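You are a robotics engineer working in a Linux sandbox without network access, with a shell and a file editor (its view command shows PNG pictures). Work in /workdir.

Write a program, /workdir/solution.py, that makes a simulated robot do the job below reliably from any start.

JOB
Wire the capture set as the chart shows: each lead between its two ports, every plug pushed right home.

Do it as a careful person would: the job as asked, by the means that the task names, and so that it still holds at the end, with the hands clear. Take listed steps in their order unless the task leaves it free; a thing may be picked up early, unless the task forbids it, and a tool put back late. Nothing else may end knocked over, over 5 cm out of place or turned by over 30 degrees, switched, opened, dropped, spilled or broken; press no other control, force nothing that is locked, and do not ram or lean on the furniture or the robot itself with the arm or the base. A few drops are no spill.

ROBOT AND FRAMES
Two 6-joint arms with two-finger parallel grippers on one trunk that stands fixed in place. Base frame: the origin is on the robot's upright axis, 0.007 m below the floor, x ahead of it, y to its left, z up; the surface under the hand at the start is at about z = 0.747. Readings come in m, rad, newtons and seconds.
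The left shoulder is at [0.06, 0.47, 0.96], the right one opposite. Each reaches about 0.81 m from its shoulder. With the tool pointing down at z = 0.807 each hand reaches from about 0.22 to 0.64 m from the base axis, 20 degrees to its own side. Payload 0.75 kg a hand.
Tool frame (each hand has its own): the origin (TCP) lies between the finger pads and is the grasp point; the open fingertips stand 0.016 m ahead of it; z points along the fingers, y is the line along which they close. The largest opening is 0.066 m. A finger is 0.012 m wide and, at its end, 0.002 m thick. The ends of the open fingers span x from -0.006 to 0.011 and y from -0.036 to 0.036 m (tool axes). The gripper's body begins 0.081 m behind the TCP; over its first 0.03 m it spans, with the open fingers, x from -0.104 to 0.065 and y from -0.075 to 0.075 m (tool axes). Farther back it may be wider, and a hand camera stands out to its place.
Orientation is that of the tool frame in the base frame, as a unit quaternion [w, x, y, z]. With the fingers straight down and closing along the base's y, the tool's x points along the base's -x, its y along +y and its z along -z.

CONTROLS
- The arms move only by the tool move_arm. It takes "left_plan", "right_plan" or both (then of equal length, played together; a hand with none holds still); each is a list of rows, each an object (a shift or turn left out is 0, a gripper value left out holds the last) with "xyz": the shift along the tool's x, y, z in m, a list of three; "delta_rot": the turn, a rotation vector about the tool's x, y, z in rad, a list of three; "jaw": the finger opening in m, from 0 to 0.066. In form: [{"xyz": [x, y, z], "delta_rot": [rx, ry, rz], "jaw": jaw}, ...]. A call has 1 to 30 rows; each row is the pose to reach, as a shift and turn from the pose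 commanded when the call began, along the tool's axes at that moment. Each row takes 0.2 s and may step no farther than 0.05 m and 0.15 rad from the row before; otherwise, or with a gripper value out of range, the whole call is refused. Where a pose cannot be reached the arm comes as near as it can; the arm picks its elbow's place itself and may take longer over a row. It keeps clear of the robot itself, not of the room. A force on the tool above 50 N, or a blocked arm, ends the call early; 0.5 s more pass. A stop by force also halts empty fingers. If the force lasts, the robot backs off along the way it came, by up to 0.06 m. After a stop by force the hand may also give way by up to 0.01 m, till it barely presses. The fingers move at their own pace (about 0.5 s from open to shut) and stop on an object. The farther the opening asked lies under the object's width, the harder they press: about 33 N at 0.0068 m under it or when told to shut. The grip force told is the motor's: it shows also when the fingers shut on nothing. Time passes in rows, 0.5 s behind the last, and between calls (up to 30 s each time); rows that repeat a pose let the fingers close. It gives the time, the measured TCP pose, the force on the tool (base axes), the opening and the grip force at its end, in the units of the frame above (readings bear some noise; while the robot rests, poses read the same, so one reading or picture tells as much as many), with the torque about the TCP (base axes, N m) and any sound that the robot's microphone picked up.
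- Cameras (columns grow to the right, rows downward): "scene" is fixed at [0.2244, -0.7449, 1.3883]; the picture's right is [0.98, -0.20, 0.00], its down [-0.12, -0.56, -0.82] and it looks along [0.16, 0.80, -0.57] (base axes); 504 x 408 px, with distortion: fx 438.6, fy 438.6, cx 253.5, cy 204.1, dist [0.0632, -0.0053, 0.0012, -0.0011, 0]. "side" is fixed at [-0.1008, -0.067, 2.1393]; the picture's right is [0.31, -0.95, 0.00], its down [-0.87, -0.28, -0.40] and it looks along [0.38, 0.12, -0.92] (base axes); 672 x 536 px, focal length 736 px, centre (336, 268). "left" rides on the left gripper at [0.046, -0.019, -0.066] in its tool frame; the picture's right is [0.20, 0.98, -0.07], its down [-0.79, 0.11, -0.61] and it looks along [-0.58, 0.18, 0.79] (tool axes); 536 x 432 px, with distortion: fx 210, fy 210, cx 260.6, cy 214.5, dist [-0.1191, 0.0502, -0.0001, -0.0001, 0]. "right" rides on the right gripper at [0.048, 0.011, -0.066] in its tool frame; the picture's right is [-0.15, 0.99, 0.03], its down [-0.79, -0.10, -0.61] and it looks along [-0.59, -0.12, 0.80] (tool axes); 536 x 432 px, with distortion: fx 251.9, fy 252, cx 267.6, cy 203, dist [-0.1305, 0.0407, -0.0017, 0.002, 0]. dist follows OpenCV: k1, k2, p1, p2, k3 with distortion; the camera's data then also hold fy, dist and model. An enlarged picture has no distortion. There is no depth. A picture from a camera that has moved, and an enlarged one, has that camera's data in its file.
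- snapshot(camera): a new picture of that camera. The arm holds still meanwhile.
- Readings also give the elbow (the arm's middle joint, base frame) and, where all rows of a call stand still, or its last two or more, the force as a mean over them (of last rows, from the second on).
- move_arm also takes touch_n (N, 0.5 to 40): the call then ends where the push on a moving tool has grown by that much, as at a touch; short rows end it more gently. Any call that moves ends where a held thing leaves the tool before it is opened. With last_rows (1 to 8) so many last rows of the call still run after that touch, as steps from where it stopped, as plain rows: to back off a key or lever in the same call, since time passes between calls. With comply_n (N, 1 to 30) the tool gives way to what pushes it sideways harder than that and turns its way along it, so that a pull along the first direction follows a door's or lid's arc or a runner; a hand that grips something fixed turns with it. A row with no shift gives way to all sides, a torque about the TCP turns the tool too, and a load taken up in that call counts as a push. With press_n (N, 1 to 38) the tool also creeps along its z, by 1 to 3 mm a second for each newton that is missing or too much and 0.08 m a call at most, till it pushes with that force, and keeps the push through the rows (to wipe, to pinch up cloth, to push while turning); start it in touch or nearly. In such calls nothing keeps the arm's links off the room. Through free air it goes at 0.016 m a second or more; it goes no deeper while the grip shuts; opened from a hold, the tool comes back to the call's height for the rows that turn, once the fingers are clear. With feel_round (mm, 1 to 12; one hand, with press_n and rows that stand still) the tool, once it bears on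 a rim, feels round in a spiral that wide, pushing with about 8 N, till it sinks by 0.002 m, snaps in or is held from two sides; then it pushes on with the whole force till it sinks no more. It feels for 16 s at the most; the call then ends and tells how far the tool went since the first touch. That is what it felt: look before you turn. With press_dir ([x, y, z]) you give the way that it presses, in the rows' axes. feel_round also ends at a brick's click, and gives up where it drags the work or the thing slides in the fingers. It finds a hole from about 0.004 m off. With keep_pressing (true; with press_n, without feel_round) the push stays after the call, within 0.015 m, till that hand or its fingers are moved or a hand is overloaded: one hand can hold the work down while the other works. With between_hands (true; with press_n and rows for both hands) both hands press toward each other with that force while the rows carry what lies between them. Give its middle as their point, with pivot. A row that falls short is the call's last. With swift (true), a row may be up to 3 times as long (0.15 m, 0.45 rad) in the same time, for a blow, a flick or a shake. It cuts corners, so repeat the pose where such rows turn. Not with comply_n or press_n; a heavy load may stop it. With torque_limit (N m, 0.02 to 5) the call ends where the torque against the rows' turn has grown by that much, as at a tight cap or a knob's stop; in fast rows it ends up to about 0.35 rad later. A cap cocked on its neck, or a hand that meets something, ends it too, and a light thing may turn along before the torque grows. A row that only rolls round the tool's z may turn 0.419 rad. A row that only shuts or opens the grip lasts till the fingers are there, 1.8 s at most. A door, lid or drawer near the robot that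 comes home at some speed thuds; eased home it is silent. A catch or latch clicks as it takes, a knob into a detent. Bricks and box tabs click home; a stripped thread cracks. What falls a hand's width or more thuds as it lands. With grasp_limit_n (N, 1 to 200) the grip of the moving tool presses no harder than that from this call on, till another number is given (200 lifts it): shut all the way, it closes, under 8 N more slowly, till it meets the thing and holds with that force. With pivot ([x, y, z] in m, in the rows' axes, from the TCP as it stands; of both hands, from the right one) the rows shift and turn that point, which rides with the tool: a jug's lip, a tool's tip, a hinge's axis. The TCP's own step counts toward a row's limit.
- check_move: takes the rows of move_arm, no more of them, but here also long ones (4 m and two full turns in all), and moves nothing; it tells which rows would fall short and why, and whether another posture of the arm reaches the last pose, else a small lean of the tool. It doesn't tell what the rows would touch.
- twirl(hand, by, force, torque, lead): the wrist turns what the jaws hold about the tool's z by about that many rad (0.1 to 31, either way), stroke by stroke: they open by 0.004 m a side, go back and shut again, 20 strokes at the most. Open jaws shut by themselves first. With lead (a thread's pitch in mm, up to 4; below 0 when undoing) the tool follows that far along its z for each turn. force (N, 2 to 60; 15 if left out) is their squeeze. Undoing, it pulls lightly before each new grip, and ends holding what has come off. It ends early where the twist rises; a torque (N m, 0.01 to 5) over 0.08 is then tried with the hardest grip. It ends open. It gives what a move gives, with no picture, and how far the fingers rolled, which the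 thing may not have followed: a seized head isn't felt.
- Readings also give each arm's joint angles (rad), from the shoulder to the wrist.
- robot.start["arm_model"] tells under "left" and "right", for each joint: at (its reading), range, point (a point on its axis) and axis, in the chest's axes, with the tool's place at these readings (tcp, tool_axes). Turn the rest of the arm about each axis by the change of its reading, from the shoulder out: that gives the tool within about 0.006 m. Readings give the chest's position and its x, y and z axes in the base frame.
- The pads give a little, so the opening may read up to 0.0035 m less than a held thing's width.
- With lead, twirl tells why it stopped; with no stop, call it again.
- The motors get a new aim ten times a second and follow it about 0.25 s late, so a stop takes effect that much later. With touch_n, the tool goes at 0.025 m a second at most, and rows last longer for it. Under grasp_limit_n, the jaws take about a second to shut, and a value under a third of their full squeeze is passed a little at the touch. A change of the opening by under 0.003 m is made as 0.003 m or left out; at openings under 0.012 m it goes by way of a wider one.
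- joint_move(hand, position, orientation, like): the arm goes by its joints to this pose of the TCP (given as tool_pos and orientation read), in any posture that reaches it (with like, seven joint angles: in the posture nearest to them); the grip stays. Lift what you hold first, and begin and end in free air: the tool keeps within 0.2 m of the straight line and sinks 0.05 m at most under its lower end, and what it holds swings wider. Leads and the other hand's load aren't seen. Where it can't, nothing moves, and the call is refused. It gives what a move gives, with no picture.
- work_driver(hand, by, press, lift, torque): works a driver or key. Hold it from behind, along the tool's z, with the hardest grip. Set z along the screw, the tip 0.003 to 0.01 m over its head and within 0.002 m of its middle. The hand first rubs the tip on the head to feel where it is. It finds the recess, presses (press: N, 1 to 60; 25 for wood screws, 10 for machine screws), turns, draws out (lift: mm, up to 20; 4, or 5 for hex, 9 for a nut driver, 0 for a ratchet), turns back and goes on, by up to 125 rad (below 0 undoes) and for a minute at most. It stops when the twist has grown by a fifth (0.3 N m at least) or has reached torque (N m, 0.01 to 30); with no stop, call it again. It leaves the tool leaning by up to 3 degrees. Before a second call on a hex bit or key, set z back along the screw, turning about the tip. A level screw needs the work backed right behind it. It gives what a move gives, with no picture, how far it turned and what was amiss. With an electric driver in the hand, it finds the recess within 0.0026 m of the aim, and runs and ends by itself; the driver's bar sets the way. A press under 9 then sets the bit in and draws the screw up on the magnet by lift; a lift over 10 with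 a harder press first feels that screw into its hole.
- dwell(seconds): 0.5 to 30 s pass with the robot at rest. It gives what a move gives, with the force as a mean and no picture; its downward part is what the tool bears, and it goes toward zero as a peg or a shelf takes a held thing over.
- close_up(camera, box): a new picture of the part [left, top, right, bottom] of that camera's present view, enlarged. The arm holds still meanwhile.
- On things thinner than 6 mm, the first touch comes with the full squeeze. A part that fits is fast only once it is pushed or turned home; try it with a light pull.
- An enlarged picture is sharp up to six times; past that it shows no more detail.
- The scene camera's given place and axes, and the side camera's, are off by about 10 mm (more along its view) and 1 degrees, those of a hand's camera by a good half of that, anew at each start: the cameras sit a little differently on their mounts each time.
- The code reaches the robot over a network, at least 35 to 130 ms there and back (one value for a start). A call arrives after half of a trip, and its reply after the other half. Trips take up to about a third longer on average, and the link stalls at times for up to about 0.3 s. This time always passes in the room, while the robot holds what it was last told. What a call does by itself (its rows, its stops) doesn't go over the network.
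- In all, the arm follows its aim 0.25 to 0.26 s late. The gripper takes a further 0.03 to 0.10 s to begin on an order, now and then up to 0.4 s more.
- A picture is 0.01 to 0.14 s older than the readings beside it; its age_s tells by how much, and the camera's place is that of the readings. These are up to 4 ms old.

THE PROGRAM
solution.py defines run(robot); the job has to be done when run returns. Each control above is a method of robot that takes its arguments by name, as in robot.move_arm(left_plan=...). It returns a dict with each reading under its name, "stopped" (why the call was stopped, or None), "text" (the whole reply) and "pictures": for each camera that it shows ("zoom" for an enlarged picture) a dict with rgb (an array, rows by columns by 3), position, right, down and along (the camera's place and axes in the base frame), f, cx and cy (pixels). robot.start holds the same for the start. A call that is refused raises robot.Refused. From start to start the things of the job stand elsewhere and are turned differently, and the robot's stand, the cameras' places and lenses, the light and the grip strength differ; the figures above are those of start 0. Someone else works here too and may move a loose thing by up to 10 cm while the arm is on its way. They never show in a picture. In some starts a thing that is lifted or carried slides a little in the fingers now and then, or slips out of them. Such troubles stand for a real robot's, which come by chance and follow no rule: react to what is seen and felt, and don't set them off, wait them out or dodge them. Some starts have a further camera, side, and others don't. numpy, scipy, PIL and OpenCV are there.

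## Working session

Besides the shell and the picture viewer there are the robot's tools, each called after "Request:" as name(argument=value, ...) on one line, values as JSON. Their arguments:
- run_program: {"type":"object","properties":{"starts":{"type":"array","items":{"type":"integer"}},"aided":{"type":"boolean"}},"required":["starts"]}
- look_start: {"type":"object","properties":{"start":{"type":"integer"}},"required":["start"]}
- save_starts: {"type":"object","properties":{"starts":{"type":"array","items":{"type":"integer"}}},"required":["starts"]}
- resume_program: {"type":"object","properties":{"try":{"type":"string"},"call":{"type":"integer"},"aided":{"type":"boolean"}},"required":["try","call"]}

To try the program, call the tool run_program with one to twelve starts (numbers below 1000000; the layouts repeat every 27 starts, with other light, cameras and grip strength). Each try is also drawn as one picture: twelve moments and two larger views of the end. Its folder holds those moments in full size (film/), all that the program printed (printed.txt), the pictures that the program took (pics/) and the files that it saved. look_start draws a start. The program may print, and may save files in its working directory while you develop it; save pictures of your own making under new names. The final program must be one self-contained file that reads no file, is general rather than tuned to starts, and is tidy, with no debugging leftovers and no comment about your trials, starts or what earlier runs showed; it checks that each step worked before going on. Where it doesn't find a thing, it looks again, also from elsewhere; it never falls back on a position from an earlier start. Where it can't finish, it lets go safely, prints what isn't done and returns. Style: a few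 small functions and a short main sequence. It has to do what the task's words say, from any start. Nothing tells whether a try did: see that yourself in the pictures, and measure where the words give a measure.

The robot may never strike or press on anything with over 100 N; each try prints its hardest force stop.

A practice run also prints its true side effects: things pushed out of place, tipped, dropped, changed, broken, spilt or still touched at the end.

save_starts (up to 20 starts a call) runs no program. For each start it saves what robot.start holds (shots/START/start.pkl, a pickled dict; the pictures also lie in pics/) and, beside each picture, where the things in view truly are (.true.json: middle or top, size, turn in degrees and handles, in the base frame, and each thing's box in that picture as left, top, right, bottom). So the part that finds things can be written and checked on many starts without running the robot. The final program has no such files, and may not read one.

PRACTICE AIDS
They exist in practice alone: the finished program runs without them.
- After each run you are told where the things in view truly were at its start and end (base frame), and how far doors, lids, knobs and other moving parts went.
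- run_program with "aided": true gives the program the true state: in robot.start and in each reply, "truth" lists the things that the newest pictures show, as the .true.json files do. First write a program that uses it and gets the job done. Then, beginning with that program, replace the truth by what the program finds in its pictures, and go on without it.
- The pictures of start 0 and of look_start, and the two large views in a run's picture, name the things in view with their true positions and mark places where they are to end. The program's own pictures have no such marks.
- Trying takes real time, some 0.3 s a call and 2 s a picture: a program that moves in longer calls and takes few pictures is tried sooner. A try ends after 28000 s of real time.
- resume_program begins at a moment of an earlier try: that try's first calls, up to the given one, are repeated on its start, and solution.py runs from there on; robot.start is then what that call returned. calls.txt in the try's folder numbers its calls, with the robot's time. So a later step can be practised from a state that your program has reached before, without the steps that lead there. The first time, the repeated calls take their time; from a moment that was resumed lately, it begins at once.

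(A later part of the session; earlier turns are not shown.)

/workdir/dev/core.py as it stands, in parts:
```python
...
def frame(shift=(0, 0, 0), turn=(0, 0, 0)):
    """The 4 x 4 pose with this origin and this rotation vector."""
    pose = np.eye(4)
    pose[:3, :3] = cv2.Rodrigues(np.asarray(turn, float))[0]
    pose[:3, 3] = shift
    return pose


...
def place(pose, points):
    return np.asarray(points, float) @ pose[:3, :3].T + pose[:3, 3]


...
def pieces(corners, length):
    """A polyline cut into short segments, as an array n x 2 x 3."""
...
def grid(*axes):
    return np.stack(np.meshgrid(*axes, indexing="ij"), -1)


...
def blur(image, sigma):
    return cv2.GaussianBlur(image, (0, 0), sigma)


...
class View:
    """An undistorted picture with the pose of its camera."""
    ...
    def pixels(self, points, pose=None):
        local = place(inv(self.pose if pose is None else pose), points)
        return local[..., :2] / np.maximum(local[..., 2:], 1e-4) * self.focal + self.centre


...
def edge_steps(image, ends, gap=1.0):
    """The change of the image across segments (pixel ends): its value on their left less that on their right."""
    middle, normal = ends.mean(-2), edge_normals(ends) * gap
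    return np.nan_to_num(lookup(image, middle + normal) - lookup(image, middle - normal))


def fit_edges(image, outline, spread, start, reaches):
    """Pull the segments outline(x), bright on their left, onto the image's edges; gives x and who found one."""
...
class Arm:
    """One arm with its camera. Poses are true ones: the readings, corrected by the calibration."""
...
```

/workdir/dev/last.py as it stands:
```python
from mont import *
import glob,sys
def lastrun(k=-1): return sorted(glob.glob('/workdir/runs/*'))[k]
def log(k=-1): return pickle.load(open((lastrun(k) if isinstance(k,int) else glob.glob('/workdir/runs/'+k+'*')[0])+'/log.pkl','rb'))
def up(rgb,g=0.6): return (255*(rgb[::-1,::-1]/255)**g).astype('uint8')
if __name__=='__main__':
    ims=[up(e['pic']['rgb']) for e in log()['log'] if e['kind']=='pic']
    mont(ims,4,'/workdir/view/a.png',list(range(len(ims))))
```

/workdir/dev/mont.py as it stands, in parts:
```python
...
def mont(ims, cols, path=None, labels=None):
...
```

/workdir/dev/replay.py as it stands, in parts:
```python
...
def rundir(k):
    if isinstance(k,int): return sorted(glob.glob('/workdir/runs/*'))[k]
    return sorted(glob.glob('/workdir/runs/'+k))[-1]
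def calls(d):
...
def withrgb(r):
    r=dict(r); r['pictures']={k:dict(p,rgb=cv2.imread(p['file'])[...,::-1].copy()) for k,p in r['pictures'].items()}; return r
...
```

```bash
cd /workdir/dev && cat build.py rec.py replay.py mont.py tr.py exp1.py an7.py
```

```text
import glob,sys
src=''.join(open(f).read() for f in sorted(glob.glob('/workdir/dev/parts/*.py'))).rstrip()+'\n'
open('/workdir/dev/core.py','w').write(src)
if len(sys.argv)>1:
    if sys.argv[1]=='final': open('/workdir/solution.py','w').write(src)
    else: open('/workdir/solution.py','w').write(src+'\n'+open('/workdir/dev/rec.py').read()+'\n'+open(sys.argv[1]).read())
import pickle, time
np.set_printoptions(precision=1,suppress=True,linewidth=200)
class Rec:
    """dev only: records every call"""
    def __init__(s,robot):
        s._r=robot; s.start=robot.start; s.Refused=robot.Refused; s.f=open('calls.pkl','wb'); pickle.dump(robot.start,s.f); s.n=0; s.truth=robot.start.get('truth')
    def __getattr__(s,name):
        def call(**kw):
            r=getattr(s._r,name)(**kw); s.n+=1
            if r.get('truth') and r['pictures']: s.truth=r['truth']
            lite=dict(r); lite['pictures']={k:{a:b for a,b in p.items() if a!='rgb'} for k,p in r['pictures'].items()}
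            pickle.dump((name,kw,lite),s.f); s.f.flush()
            if name!='close_up':
                extra=[l for l in r['text'].split('\n') if not l.startswith(('left_','right_','chest','clock','stops so far')) and 'joints allow' not in l]
                if extra: print('   [%d]'%s.n,extra)
            return r
        return call
import pickle,glob,cv2,numpy as np
def rundir(k):
    if isinstance(k,int): return sorted(glob.glob('/workdir/runs/*'))[k]
    return sorted(glob.glob('/workdir/runs/'+k))[-1]
def calls(d):
    f=open(d+'/calls.pkl','rb'); start=pickle.load(f); L=[]
    pics=sorted((p for p in glob.glob(d+'/pics/*.png') if not p.split('/')[-1].startswith('000_')),key=lambda p:int(p.split('/')[-1].split('_')[0])); k=0
    while True:
        try: c=pickle.load(f)
        except Exception: break
        for p in c[2]['pictures'].values(): p['file']=pics[k] if k<len(pics) else None; k+=1
        L.append(c)
    return start,L
def withrgb(r):
    r=dict(r); r['pictures']={k:dict(p,rgb=cv2.imread(p['file'])[...,::-1].copy()) for k,p in r['pictures'].items()}; return r
class End(BaseException): pass
class Replay:
    """Feeds the recorded replies back. loose: moves jump to the state before the next picture."""
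    class Refused(Exception): pass
    def __init__(s,d,loose=True): s.start,s.L=calls(d); s.n=0; s.loose=loose; s.last=s.start; s.truth=s.start.get('truth')
    def __getattr__(s,name):
        def call(**kw):
            if s.n>=len(s.L): raise End()
            if s.L[s.n][0]!=name:
                if not s.loose: raise End()
                if name!='close_up': return s.last
                while s.L[s.n][0]!=name:
                    s.last=s.L[s.n][2]; s.n+=1
                    if s.n>=len(s.L): raise End()
            r=s.L[s.n][2]; s.n+=1
            if 'clock' in r: s.last=r
            if r.get('truth') and r['pictures']: s.truth=r['truth']
            return withrgb(r)
        return call
import cv2, numpy as np, pickle
def mont(ims, cols, path=None, labels=None):
    h=max(i.shape[0] for i in ims); w=max(i.shape[1] for i in ims)
    rows=(len(ims)+cols-1)//cols
    M=np.zeros((rows*h,cols*w,3),np.uint8)
    for k,i in enumerate(ims):
        if i.ndim==2: i=np.dstack([i]*3)
        r,c=divmod(k,cols); M[r*h:r*h+i.shape[0],c*w:c*w+i.shape[1]]=i
        if labels: cv2.putText(M,str(labels[k]),(c*w+4,r*h+16),0,0.55,(255,255,0),1,cv2.LINE_AA)
    if path: cv2.imwrite(path,M[...,::-1])
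    return M
def load(s): return pickle.load(open(f'/workdir/shots/{s}/start.pkl','rb'))
from mont import *
import json,glob
def truth(s):
    T={}
    for f in glob.glob(f'/workdir/shots/{s}/pics/*.true.json'):
        for t in json.load(open(f))['things']: T[(t['name'],tuple(t['centre']))]=t
    return [t for k,t in sorted(T.items(),key=lambda kv:(kv[0][0],-kv[0][1][1]))]
ALL=sorted(int(x.split('/')[-1]) for x in glob.glob('/workdir/shots/*'))
def run(robot):
    robot=Rec(robot)
    L,R=Arm(robot,'left'),Arm(robot,'right')
    R.swing(tool_at([0.33,-0.30,0.98]))
    for a,y,ys in ((L,0.24,(0.42,0.24,0.08)),(R,-0.14,(-0.05,-0.25))):
        a.swing(tool_at([0.35,y,0.92],35)); a.look()
        for yy in ys:
            a.swing(tool_at([0.36,yy,0.92],-12)); a.look()
        a.swing(tool_at([0.37,y,0.84],0)); a.look([130,80,410,306])
        a.grip(0.035); a.look([130,80,410,306]); a.grip(OPEN)
        a.swing(tool_at([0.33,0.4*a.side,0.98]))
        print(a.lag*1000)
import numpy as np, cv2
from scipy import ndimage
from scipy.spatial.transform import Rotation
exec(open('parts/10_geom.py').read())
from tr import *
import lib0
def fingers(g):
    xf,xr,sf,th,ox,oy,sy=g; out=[]
    for s in (1,-1):
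        y=0.033
        a=pieces([(xf-sf*0.05,s*y,0.016-0.05),(xf,s*y,0.016)],0.0025)[:19]; b=np.linspace((xf,s*y,0.016),(xr,s*y,0.016),9)[1:-1]; b=np.stack([b[:-1],b[1:]],1)
        c=np.linspace((xr,s*(y+th),0.016),(xr+ox*0.03,s*(y+th+oy*0.03),0.016-0.03),16)[1:]; c=np.stack([c[:-1],c[1:]],1)
        a=np.linspace((xf-sf*0.05,s*(y+sy*0.05),0.016-0.05),(xf,s*y,0.016),21)[:-1]; a=np.stack([a[:-1],a[1:]],1)
        out.append(np.concatenate([a,b,c])[:,::s])
    return np.concatenate(out)
V=[]
for s in ALL:
    r=load(s)
    for h in ('left','right'):
        p=dict(r['pictures'][h]); K=np.array([[p['f'],0,p['cx']],[0,p['fy'],p['cy']],[0,0,1]]); K2=K.copy(); K2[1,1]=p['f']
        p['rgb']=cv2.undistort(p['rgb'],K,p['dist'],None,K2); v=View(p); v.pose=inv(lib0.pose(r,h))@v.pose; V.append(v)
g=np.array([-0.002,0.008,0.17,0.001,0.27,0.25,0.0])
X=[]
for v in V:
    S=grid(*[np.arange(-0.012,0.0121,0.001)]*3).reshape(-1,3); F=fingers(g)[::2]
    im=blur(np.log(v.grey+8),1.5); sc=np.tanh(edge_steps(im,v.pixels(F[None]+S[:,None,None]),2)*3).mean(1)
    X.append(np.r_[S[sc.argmax()],0,0,0])
for it in range(6):
    Gs=[];ok=[]
    for i,v in enumerate(V):
        x,inl=fit_edges(v.grey,lambda x:v.pixels(place(frame(x[:3],x[3:6]),fingers(g+x[6:]))),[.005]*3+[.01]*3+[1e-6,.002,.1,.001,.1,.1,.1],np.r_[X[i],np.zeros(7)],(12,6,3) if it<2 else (4,2))
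        X[i]=x[:6]; Gs.append(x[6:]); ok.append(inl.mean())
    ok=np.array(ok); g+=np.median(np.array(Gs)[ok>0.7],0); m=np.mean(np.array(X)[ok>0.7],0); g[:2]+=m[0]
    for x in X: x[0]-=m[0]
    print(np.round(g,4),np.round(np.std(np.array(Gs)[ok>0.7],0),4),(ok>0.7).sum(),np.round(m,4),np.round(np.std(np.array(X)[ok>0.7],0),4))
np.set_printoptions(precision=1,suppress=True,linewidth=200)
X=np.array(X); print(X[0::2].mean(0)*1000,X[0::2].std(0)*1000); print(X[1::2].mean(0)*1000,X[1::2].std(0)*1000)
for s in (0,8,26,27,54,81): print(s,X[2*ALL.index(s)]*1000,X[2*ALL.index(s)+1]*1000)
np.set_printoptions(precision=2)
print(np.corrcoef(np.c_[X,np.array(Gs)[:,1:],[v.pose[:3,3] for v in V]].T)[[1,2,3,5]])
for (im,M,f,cx,cy),i in zip(pickle.load(open('fing.pkl','rb')),(0,1,16,17,52,53)):
    v=V[i]; v.grey=((im/400.)**2*255).mean(2).astype('float32'); v.focal=f; v.centre=np.array([cx,cy])
    x,inl=fit_edges(v.grey,lambda x:v.pixels(place(frame(x[:3],x[3:6]),fingers(g+x[6:]))),[.005]*3+[.01]*3+[1e-6,.002,.1,.001,.1,.1,.1],np.r_[X[i],np.zeros(7)],(8,4,2))
    print(i,x*1000,inl.mean())
```

```bash
cd /workdir/dev && cat > v1.py <<'E'
from replay import *
from mont import *
ims=[]
for s in (1,13):
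    st,L=calls(rundir('009_start%d'%s))
    P=[c[2]['pictures']['zoom'] for c in L if c[0]=='close_up']
    for i in (0,2,5,6,7,9): ims.append(cv2.imread(P[i]['file'])[::-1,::-1,::-1])
mont(ims,3,'/workdir/view/a.png')
E
python3 v1.py; cat ../runs/009_start1/printed.txt
```

```text
[[ -3.1 -22.8  -3.6  -4.7  -5.8  -2.8]
 [  2.7   5.6   9.1   2.4   1.9   4.1]]
[[  4.4 -16.6  -7.7  -7.5  -1.8   8.4]
 [  3.5  13.6   1.4   0.3   7.4   6.2]]
```

View /workdir/view/a.png

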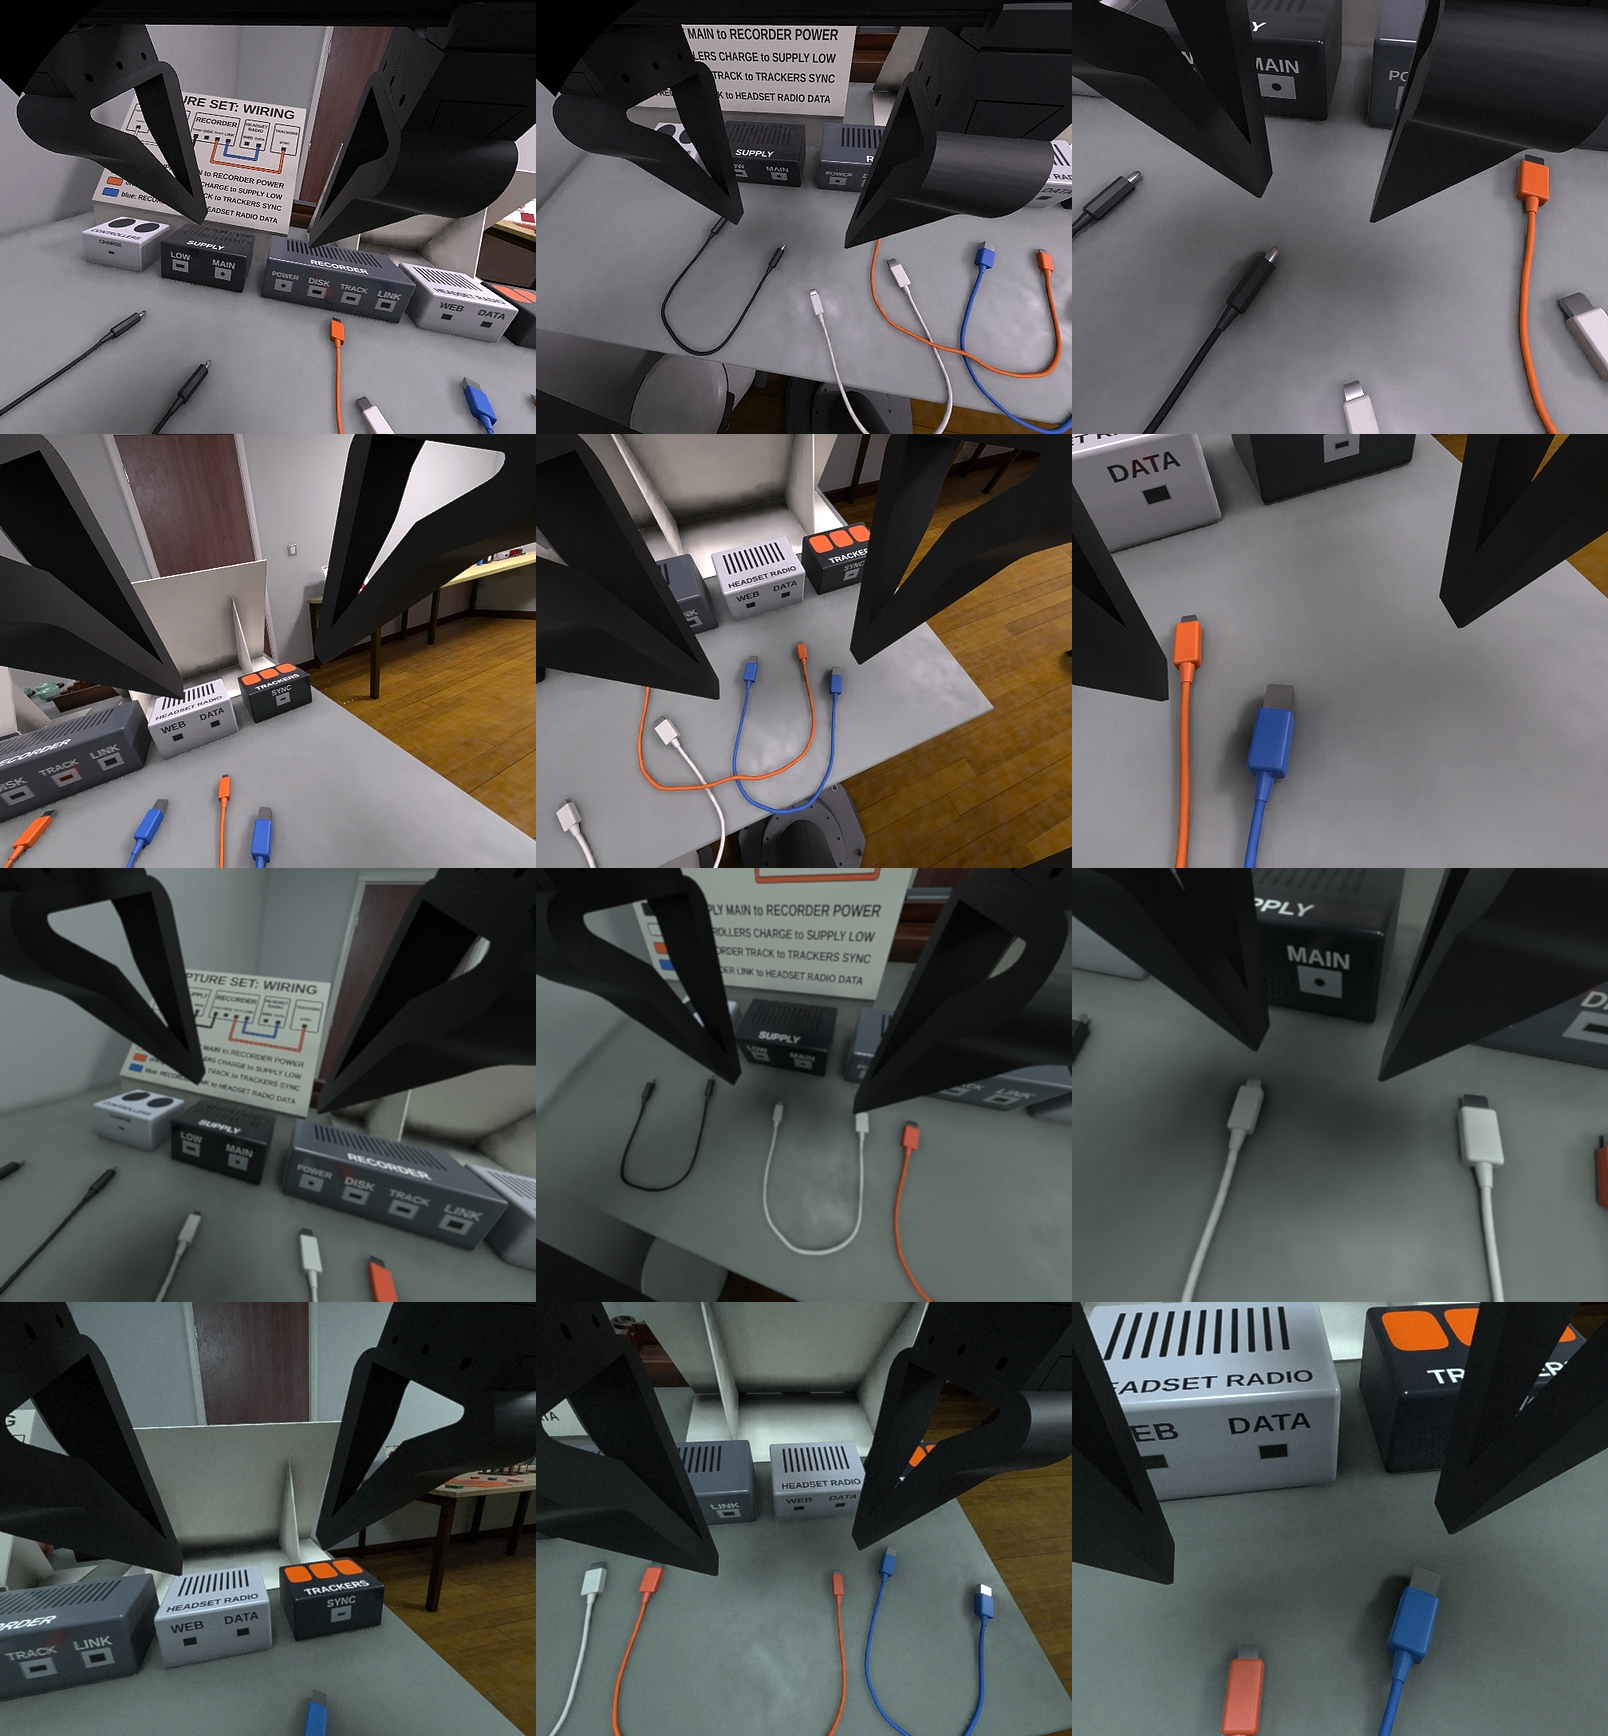

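View /workdir/start0/pics/000_side.png

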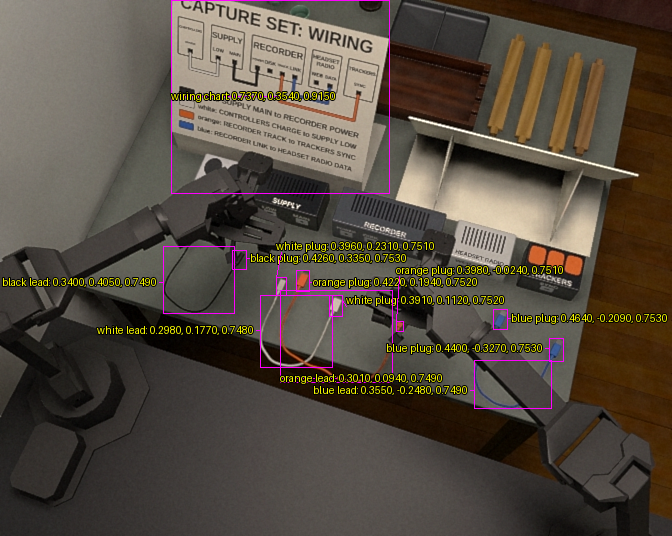

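```bash
cd /workdir/dev && cat sfm.py | head -80; ls ../runs/004_start0 ../runs/005_start0/pics ../runs/006_start0/pics ../runs/008_start0/pics ../runs/003_start0/pics | head -120 | tr '\n' ' '
```

```text
from lib0 import *
from last import *
from scipy.optimize import least_squares
from scipy.sparse import lil_matrix
import sys
def tracks(E):
    sift=cv2.SIFT_create(contrastThreshold=0.02)
    G=np.array([cv2.cvtColor((255*(e['pic']['rgb']/255)**0.6).astype('uint8'),cv2.COLOR_RGB2GRAY) for e in E])
    mask=(np.percentile(G,85,axis=0)>95).astype('uint8'); mask=cv2.erode(mask,np.ones((13,13)))
    F=[]
    for g,e in zip(G,E):
        k,d=sift.detectAndCompute(g,mask); p=e['pic']
        F.append(((np.array([x.pt for x in k]).reshape(-1,2)-[p['cx'],p['cy']])/p['f'],d))
    par={}
    def find(a):
        while par.setdefault(a,a)!=a: a=par[a]
        return a
    bf=cv2.BFMatcher(); C=[campose(e['pic']) for e in E]
    for i in range(len(E)):
        for j in range(i):
            if len(F[i][0])<10 or len(F[j][0])<10: continue
            m=[a for a,b in bf.knnMatch(F[i][1],F[j][1],2) if a.distance<0.7*b.distance]
            if len(m)<12: continue
            a=F[i][0][[x.queryIdx for x in m]]; b=F[j][0][[x.trainIdx for x in m]]
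            da=np.c_[a,np.ones(len(a))]@C[i][:3,:3].T; db=np.c_[b,np.ones(len(a))]@C[j][:3,:3].T
            n=np.cross(da,db); n/=np.linalg.norm(n,axis=1)[:,None]; ok=np.abs(n@(C[i]-C[j])[:3,3])<0.012
            if ok.sum()<12: continue
            m=[x for x,o in zip(m,ok) if o]; a=a[ok]; b=b[ok]
            _,inl=cv2.findEssentialMat(a,b,np.eye(3),cv2.RANSAC,0.999,0.7/300)
            if inl is None or inl.sum()<12: continue
            for x,o in zip(m,inl.ravel()):
                if o: par[find((i,x.queryIdx))]=find((j,x.trainIdx))
    tr={}
    for a in list(par): tr.setdefault(find(a),[]).append(a)
    obs=[];X=[]
    for t in tr.values():
        if len(t)<3 or len({a for a,b in t})<len(t): continue
        A=np.zeros((3,3));B=np.zeros(3)
        for i,k in t:
            d=C[i][:3,:3]@np.r_[F[i][0][k],1]; d/=np.linalg.norm(d); P=np.eye(3)-np.outer(d,d); A+=P; B+=P@C[i][:3,3]
        if np.linalg.eigvalsh(A)[0]<0.02: continue
        x=np.linalg.solve(A,B)
        if not(0.3<x[0]<0.9 and 0.7<x[2]<1.1): continue
        obs+=[(i,len(X),*F[i][0][k]) for i,k in t]; X.append(x)
    return np.array(obs),np.array(X),np.array(C)
def ba(obs,X,C):
    n=len(C); C0=C.copy(); C=C.copy(); X=X.copy()
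    import scipy.sparse as sp, scipy.sparse.linalg as sl
    ci=obs[:,0].astype(int); pi=obs[:,1].astype(int); m=len(obs)
    for it in range(40):
        Rm=C[ci,:3,:3]; Y=np.einsum('nji,nj->ni',Rm,X[pi]-C[ci,:3,3]); r=(Y[:,:2]/Y[:,2:]-obs[:,2:])*300
        sc=max(0.4,10*0.7**it); w=1/np.sqrt(1+(r**2).sum(1)/sc**2)/0.3
        dP=np.zeros((m,2,3)); dP[:,0,0]=dP[:,1,1]=1/Y[:,2]; dP[:,:,2]=-Y[:,:2]/Y[:,2:]**2; dP*=300*w[:,None,None]
        S=np.cross(Y[:,None,:],np.eye(3)[None]).transpose(0,2,1)
        Jb=np.concatenate([-dP,dP@S,dP@Rm.transpose(0,2,1)],2)
        cols=np.concatenate([ci[:,None]*6+np.arange(6),6*n+pi[:,None]*3+np.arange(3)],1)
        Jm=sp.csr_matrix((Jb.ravel(),(np.repeat(np.arange(2*m),9),np.repeat(cols[:,None],2,1).ravel())),shape=(2*m,6*n+3*len(X)))
        d0=np.array([np.r_[(inv(a)@b)[:3,3],lg((inv(a)@b)[:3,:3])] for a,b in zip(C0,C)]).ravel()
        pw=np.r_[np.tile([1/0.01**2]*3+[1/0.1**2]*3,n),np.ones(3*len(X))*10]
        H=(Jm.T@Jm+sp.diags(pw)).tocsc()
        d=sl.spsolve(H,-(Jm.T@(r*w[:,None]).ravel())-pw*np.r_[d0,np.zeros(3*len(X))])
        for i in range(n): C[i]=C[i]@T(rv(d[6*i+3:6*i+6]),d[6*i:6*i+3])
        X+=d[6*n:].reshape(-1,3)
    e=np.linalg.norm(r,axis=1); print('median px',np.median(e),'inl',(e<1).mean(),len(X))
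    return C,X,e
if __name__=='__main__':
  for s in (0,8,26):
    D=log(f'004_start{s}')
    for h in ('right','left'):
        E=[e for e in D['log'] if e['kind']=='pic' and e['cam']==h and np.abs(e['r'][h+'_force']).max()<12]
        obs,X,C0=tracks(E); C,X,e=ba(obs,X,C0)
        pickle.dump((E,obs,X,C0,C,e,D['start']),open(f'sfm_{s}_{h}.pkl','wb'))
../runs/003_start0/pics: 000_left.json 000_left.png 000_right.json 000_right.png 000_scene.json 000_scene.png 000_side.json 000_side.png 002_left.json 002_left.png 003_zoom.json 003_zoom.png 005_zoom.json 005_zoom.png 008_zoom.json 008_zoom.png 010_zoom.json 010_zoom.png 014_zoom.json 014_zoom.png 016_zoom.json 016_zoom.png 018_zoom.json 018_zoom.png 020_zoom.json 020_zoom.png 023_zoom.json 023_zoom.png 025_zoom.json 025_zoom.png 026_zoom.json 026_zoom.png  ../runs/004_start0: calls.txt film film.png log.pkl pics printed.txt solution.py  ../runs/005_start0/pics: 000_left.json 000_left.png 000_right.json 000_right.png 000_scene.json 000_scene.png 000_side.json 000_side.png 103_zoom.json 103_zoom.png  ../runs/006_start0/pics: 000_left.json 000_left.png 000_right.json 000_right.png 000_scene.json 000_scene.png 000_side.json 000_side.png 105_zoom.json 105_zoom.png 107_zoom.json 107_zoom.png 109_zoom.json 109_zoom.png 110_zoom.json 110_zoom.png 129_zoom.json 129_zoom.png 132_zoom.json 132_zoom.png 134_zoom.json 134_zoom.png 135_zoom.json 135_zoom.png 153_zoom.json 153_zoom.png 155_zoom.json 155_zoom.png 157_zoom.json 157_zoom.png 158_zoom.json 158_zoom.png 172_zoom.json 172_zoom.png 175_zoom.json 175_zoom.png 177_zoom.json 177_zoom.png 178_zoom.json 178_zoom.png  ../runs/008_start0/pics: 000_left.json 000_left.png 000_right.json 000_right.png 000_scene.json 000_scene.png 000_side.json 000_side.png 
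```

```bash
cd /workdir/dev && python3 -c "
from mont import *
import glob
F=sorted(glob.glob('../runs/003_start0/pics/*zoom.png'))
mont([cv2.imread(f)[::-1,::-1,::-1] for f in F],4,'/workdir/view/a.png',[f[-12:] for f in F])"
```

```text
(no output)
```

View /workdir/view/a.png

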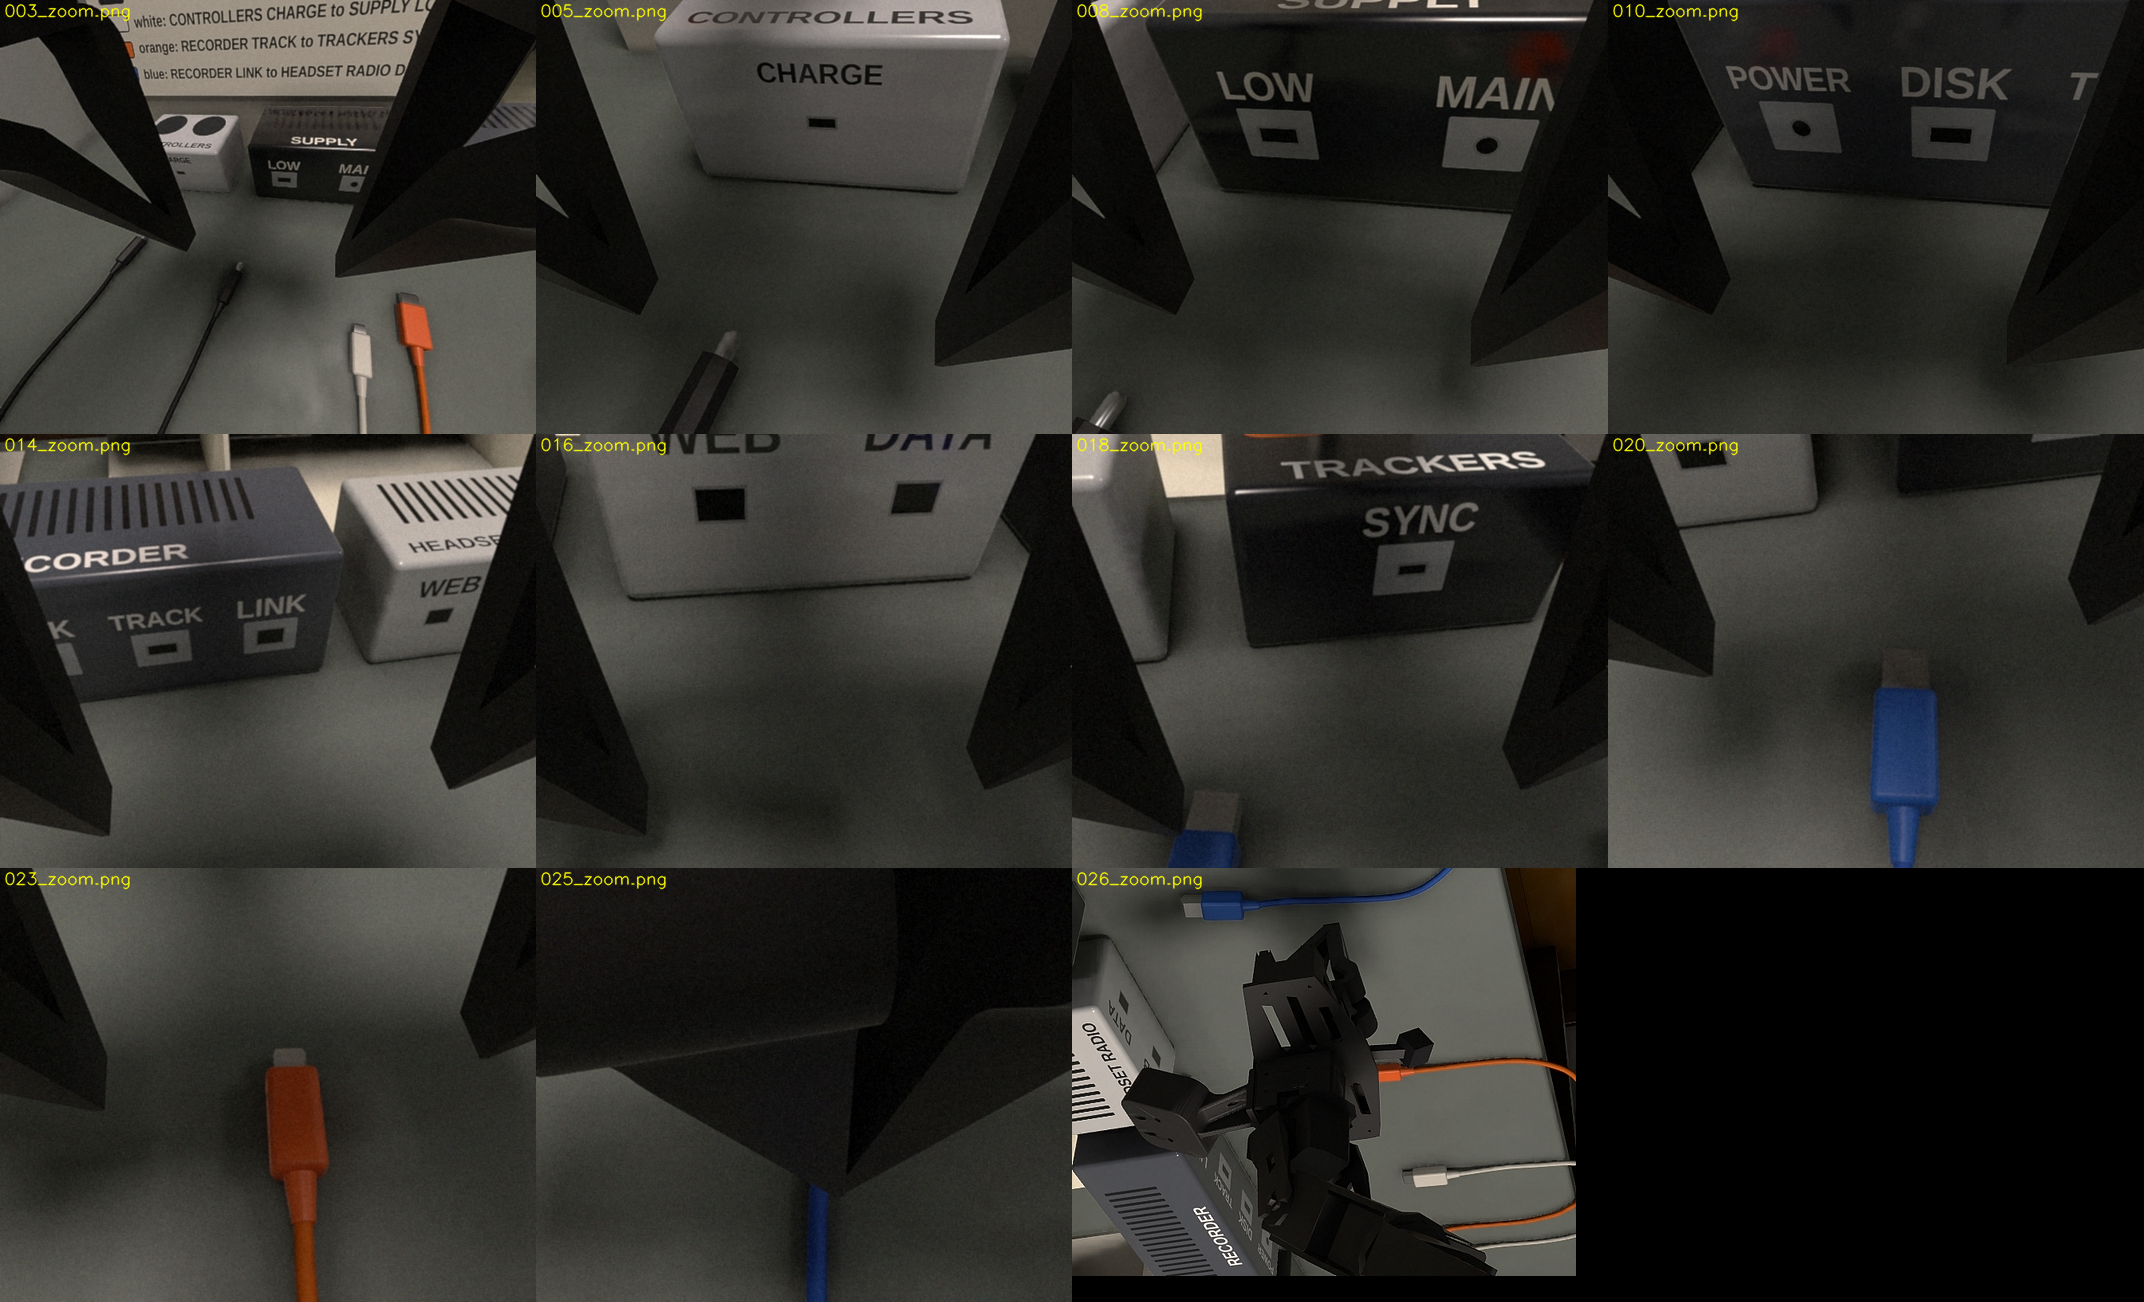

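```bash
cd /workdir/dev && cat > an8.py <<'E'
from core import *
from replay import *
from mont import *
np.set_printoptions(precision=1,suppress=True,linewidth=200)
def finger_edges(jaw,g=np.zeros(6)):
    xr,sf,th,ox,oy,sy=np.array([0.0075,0.35,0.0027,0.208,0.42,0.094])+g
    out=[]
    for s in (1,-1):
        y=jaw/2
        a=pieces([(-0.0021-sf*0.035,y+sy*0.035,0.016-0.035),(-0.0021,y,0.016)],0.002)[:-1]
        b=pieces([(-0.0021,y,0.016),(xr,y,0.016)],0.0012)[1:7]
        c=pieces([(xr,y+th,0.016),(xr+ox*0.03,y+th+oy*0.03,-0.014)],0.002)[1:15]
        out.append((np.concatenate([a[-16:],b,c])*[1,s,1])[:,::s])
    return np.concatenate(out)
ims=[]
for s in (1,2,6,12,13,17):
    st,L=calls(rundir('009_start%d'%s)); last=st; V=[]
    class R: start=st
    A={h:Arm(R,h) for h in ('left','right')}
    for n,kw,r in L:
        if n!='close_up': last=r; continue
        if kw['box'][0]==130:
            v=View(withrgb(r)['pictures']['zoom']); a=A[kw['camera']]; v.pose=a.told_mount; v.jaw=last[a.name+'_width']; V.append(v)
    for v in V:
        S=grid(*[np.arange(-0.012,0.0121,0.001)]*3).reshape(-1,3); F=finger_edges(v.jaw)[::2]
        im=blur(np.log(v.grey+8),2.5); sc=np.tanh(edge_steps(im,v.pixels(F[None]+S[:,None,None]),3)*3).mean(1)
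        out=lambda x:v.pixels(place(frame(x[:3],x[3:6]),finger_edges(v.jaw,x[6:])))
        x,inl=fit_edges(v.grey,out,[.005]*3+[.01]*3+[1e-7]*6,np.r_[S[sc.argmax()],np.zeros(9)],(12,6,3))
        x2,inl2=fit_edges(v.grey,out,[.005]*3+[.01]*3+[.001,.1,.001,.1,.1,.1],x,(6,3))
        print(s,v.jaw,x[:6]*1000,round(inl.mean(),2),x2*1000,round(inl2.mean(),2))
        im=(255*(v.rgb/255)**0.5).astype('uint8').copy()
        for e,o in zip(out(x),inl): cv2.circle(im,tuple(np.round(e.mean(0)*16).astype(int)),16,(0,255,0) if o else (255,0,0),-1,cv2.LINE_AA,4)
        ims.append(im[::-1,::-1])
mont(ims[:12],4,'/workdir/view/a.png')
E
python3 an8.py
```

```text
1 0.066 [-6.2  3.7 15.3  0.1  0.4 -6.3] 1.0 [-6.2  3.8 15.3  2.7 -0.2 -3.7  0.1  9.2 -0.3 -4.2  7.2  3.4] 0.99
1 0.035 [ -6.5   3.6  15.4 -10.6   0.1 -24.6] 0.94 [ -6.7   3.9  15.5   0.6   0.  -16.9   0.1  45.8   0.1 -15.7  28.7  21.3] 0.99
1 0.066 [-2.4  4.8 -2.2 -0.8 -1.2  3.6] 0.93 [-2.5  4.8 -2.2 -1.2  1.9  2.8  0.1 -6.9 -0.2  4.3 -3.  -1.6] 0.93
1 0.035 [-2.6  4.8 -2.3  0.8 -4.4  7.2] 1.0 [-2.7  4.7 -2.  -1.   0.2  5.1  0.  -1.8 -0.1 -0.5  9.1  3.4] 1.0
2 0.0659 [ 7.5  0.9  5.4 -5.8  1.5 -3.5] 0.99 [ 7.4  1.   5.2 -2.3  0.9 -2.4  0.1  7.8  0.2 -0.1 -8.5  7. ] 0.99
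2 0.035 [ 7.3  0.9  5.7 -9.7 -0.5 -6.5] 0.92 [ 7.1  1.1  5.4 -0.8  0.5 -2.   0.4 13.3 -0.1 -2.5 10.2 10.8] 0.92
2 0.0659 [-1.5  1.8 -3.9 -3.9 -1.9  7.3] 0.86 [ -1.4   1.8  -3.8  -2.9   0.7   6.   -0.  -21.7  -0.5  11.  -12.9 -10.1] 0.89
2 0.035 [-1.8  1.8 -3.9  1.  -5.7 18.6] 0.94 [ -1.6   1.6  -3.6  -4.    0.3   5.5   0.1 -14.4  -0.7   7.2   2.   -0.9] 0.94
6 0.066 [-1.9 -1.   1.7 -0.9  7.3 -4.4] 0.96 [ -1.7  -1.    1.8  -0.    4.3  -4.2  -0.1   4.8  -0.1 -13.7  24.8   0.9] 0.96
6 0.0351 [-2.1 -1.   1.8 -4.1  5.  -8.4] 0.96 [ -2.   -0.9   2.2  -0.6   0.4  -4.5   0.1  12.1  -0.4 -17.   21.1   5.4] 0.96
6 0.066 [-2.8  1.5 -0.8 -6.8  6.9 -9.4] 0.94 [ -2.6   1.6  -0.6  -0.7   0.8  -5.4  -0.3 -30.1  -0.1  13.2 -36.1 -19.4] 0.93
6 0.0351 [-3.1  1.5 -0.8 -1.5  2.1 -1.9] 0.97 [ -2.9   1.5  -0.3  -1.3   1.2  -3.6  -0.3 -19.5  -0.1  10.4 -17.1  -4.1] 0.99
12 0.066 [-1.1 -1.1  0.5 -7.9  6.4  7.6] 0.93 [-1.  -1.   0.5 -5.8  1.3  9.4  0.1  9.3 -0.3 -8.5  6.7  2.7] 0.94
12 0.035 [ -1.3  -1.1   0.7 -11.9   2.9   0.3] 1.0 [ -1.3  -0.9   0.7  -3.8   1.6   5.1   0.   27.3   0.  -17.3  29.8  11.1] 1.0
12 0.066 [-1.8 -3.6 -1.8  3.4 -5.9  8.2] 0.9 [-1.8 -3.6 -1.7  2.1  0.1  7.7 -0.2  4.2  0.2 -0.1 14.4  4.5] 0.9
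12 0.035 [-1.9 -3.5 -1.9  7.4 -7.9 14. ] 0.97 [-1.9 -3.7 -1.6  1.4 -0.3  9.4 -0.1 10.7 -0.1 -2.5 21.9  7.9] 0.99
13 0.066 [-10.4   0.7   0.1   5.1  -1.6  -4.4] 0.97 [-10.3   0.7   0.2   3.9   0.9  -3.7  -0.1  -6.8  -0.3   8.   -8.8  -3.2] 0.96
13 0.035 [-10.7   0.7   0.2  -0.1  -3.7 -16. ] 0.86 [-10.7   0.7   0.3   3.8  -0.1  -5.5   0.4 -14.5  -0.6   3.7   3.3  -0.3] 0.86
13 0.066 [-3.1  1.3  9.1  8.3  4.1 18.4] 0.93 [ -3.    1.1   9.    0.8   1.   14.4  -0.   40.3   0.1 -15.8  31.8  18.7] 0.93
13 0.035 [-3.3  1.3  9.2 10.4  1.4 22.3] 0.99 [ -3.2   1.1   9.2   0.2   0.3  14.    0.1  35.3  -0.3 -18.8  34.9  13.5] 0.97
17 0.066 [ 9.3  3.2 -8.1 -0.2  5.9  6.5] 0.75 [  9.2   3.   -8.1  -6.5   2.8   3.3   0.2 -23.1  -0.2  -2.6  -6.  -13.5] 0.71
17 0.035 [ 9.2  3.1 -7.9 -5.4  1.4  0.9] 0.93 [ 9.   3.2 -8.  -1.6  2.3  2.9  0.2  7.  -0.1 -8.2 18.9  6.9] 0.93
17 0.066 [ 3.  -0.8 -8.1  5.  14.5 12.2] 0.76 [  3.2  -0.9  -8.1   1.    3.7   9.4  -0.   22.2  -0.  -12.9  -6.2   6. ] 0.74
17 0.035 [ 2.9 -0.8 -8.1  8.4 12.9 16.7] 0.94 [  3.1  -0.9  -7.9   1.    2.5   9.3   0.1  27.4  -0.5 -22.1  24.6   8. ] 0.94
```

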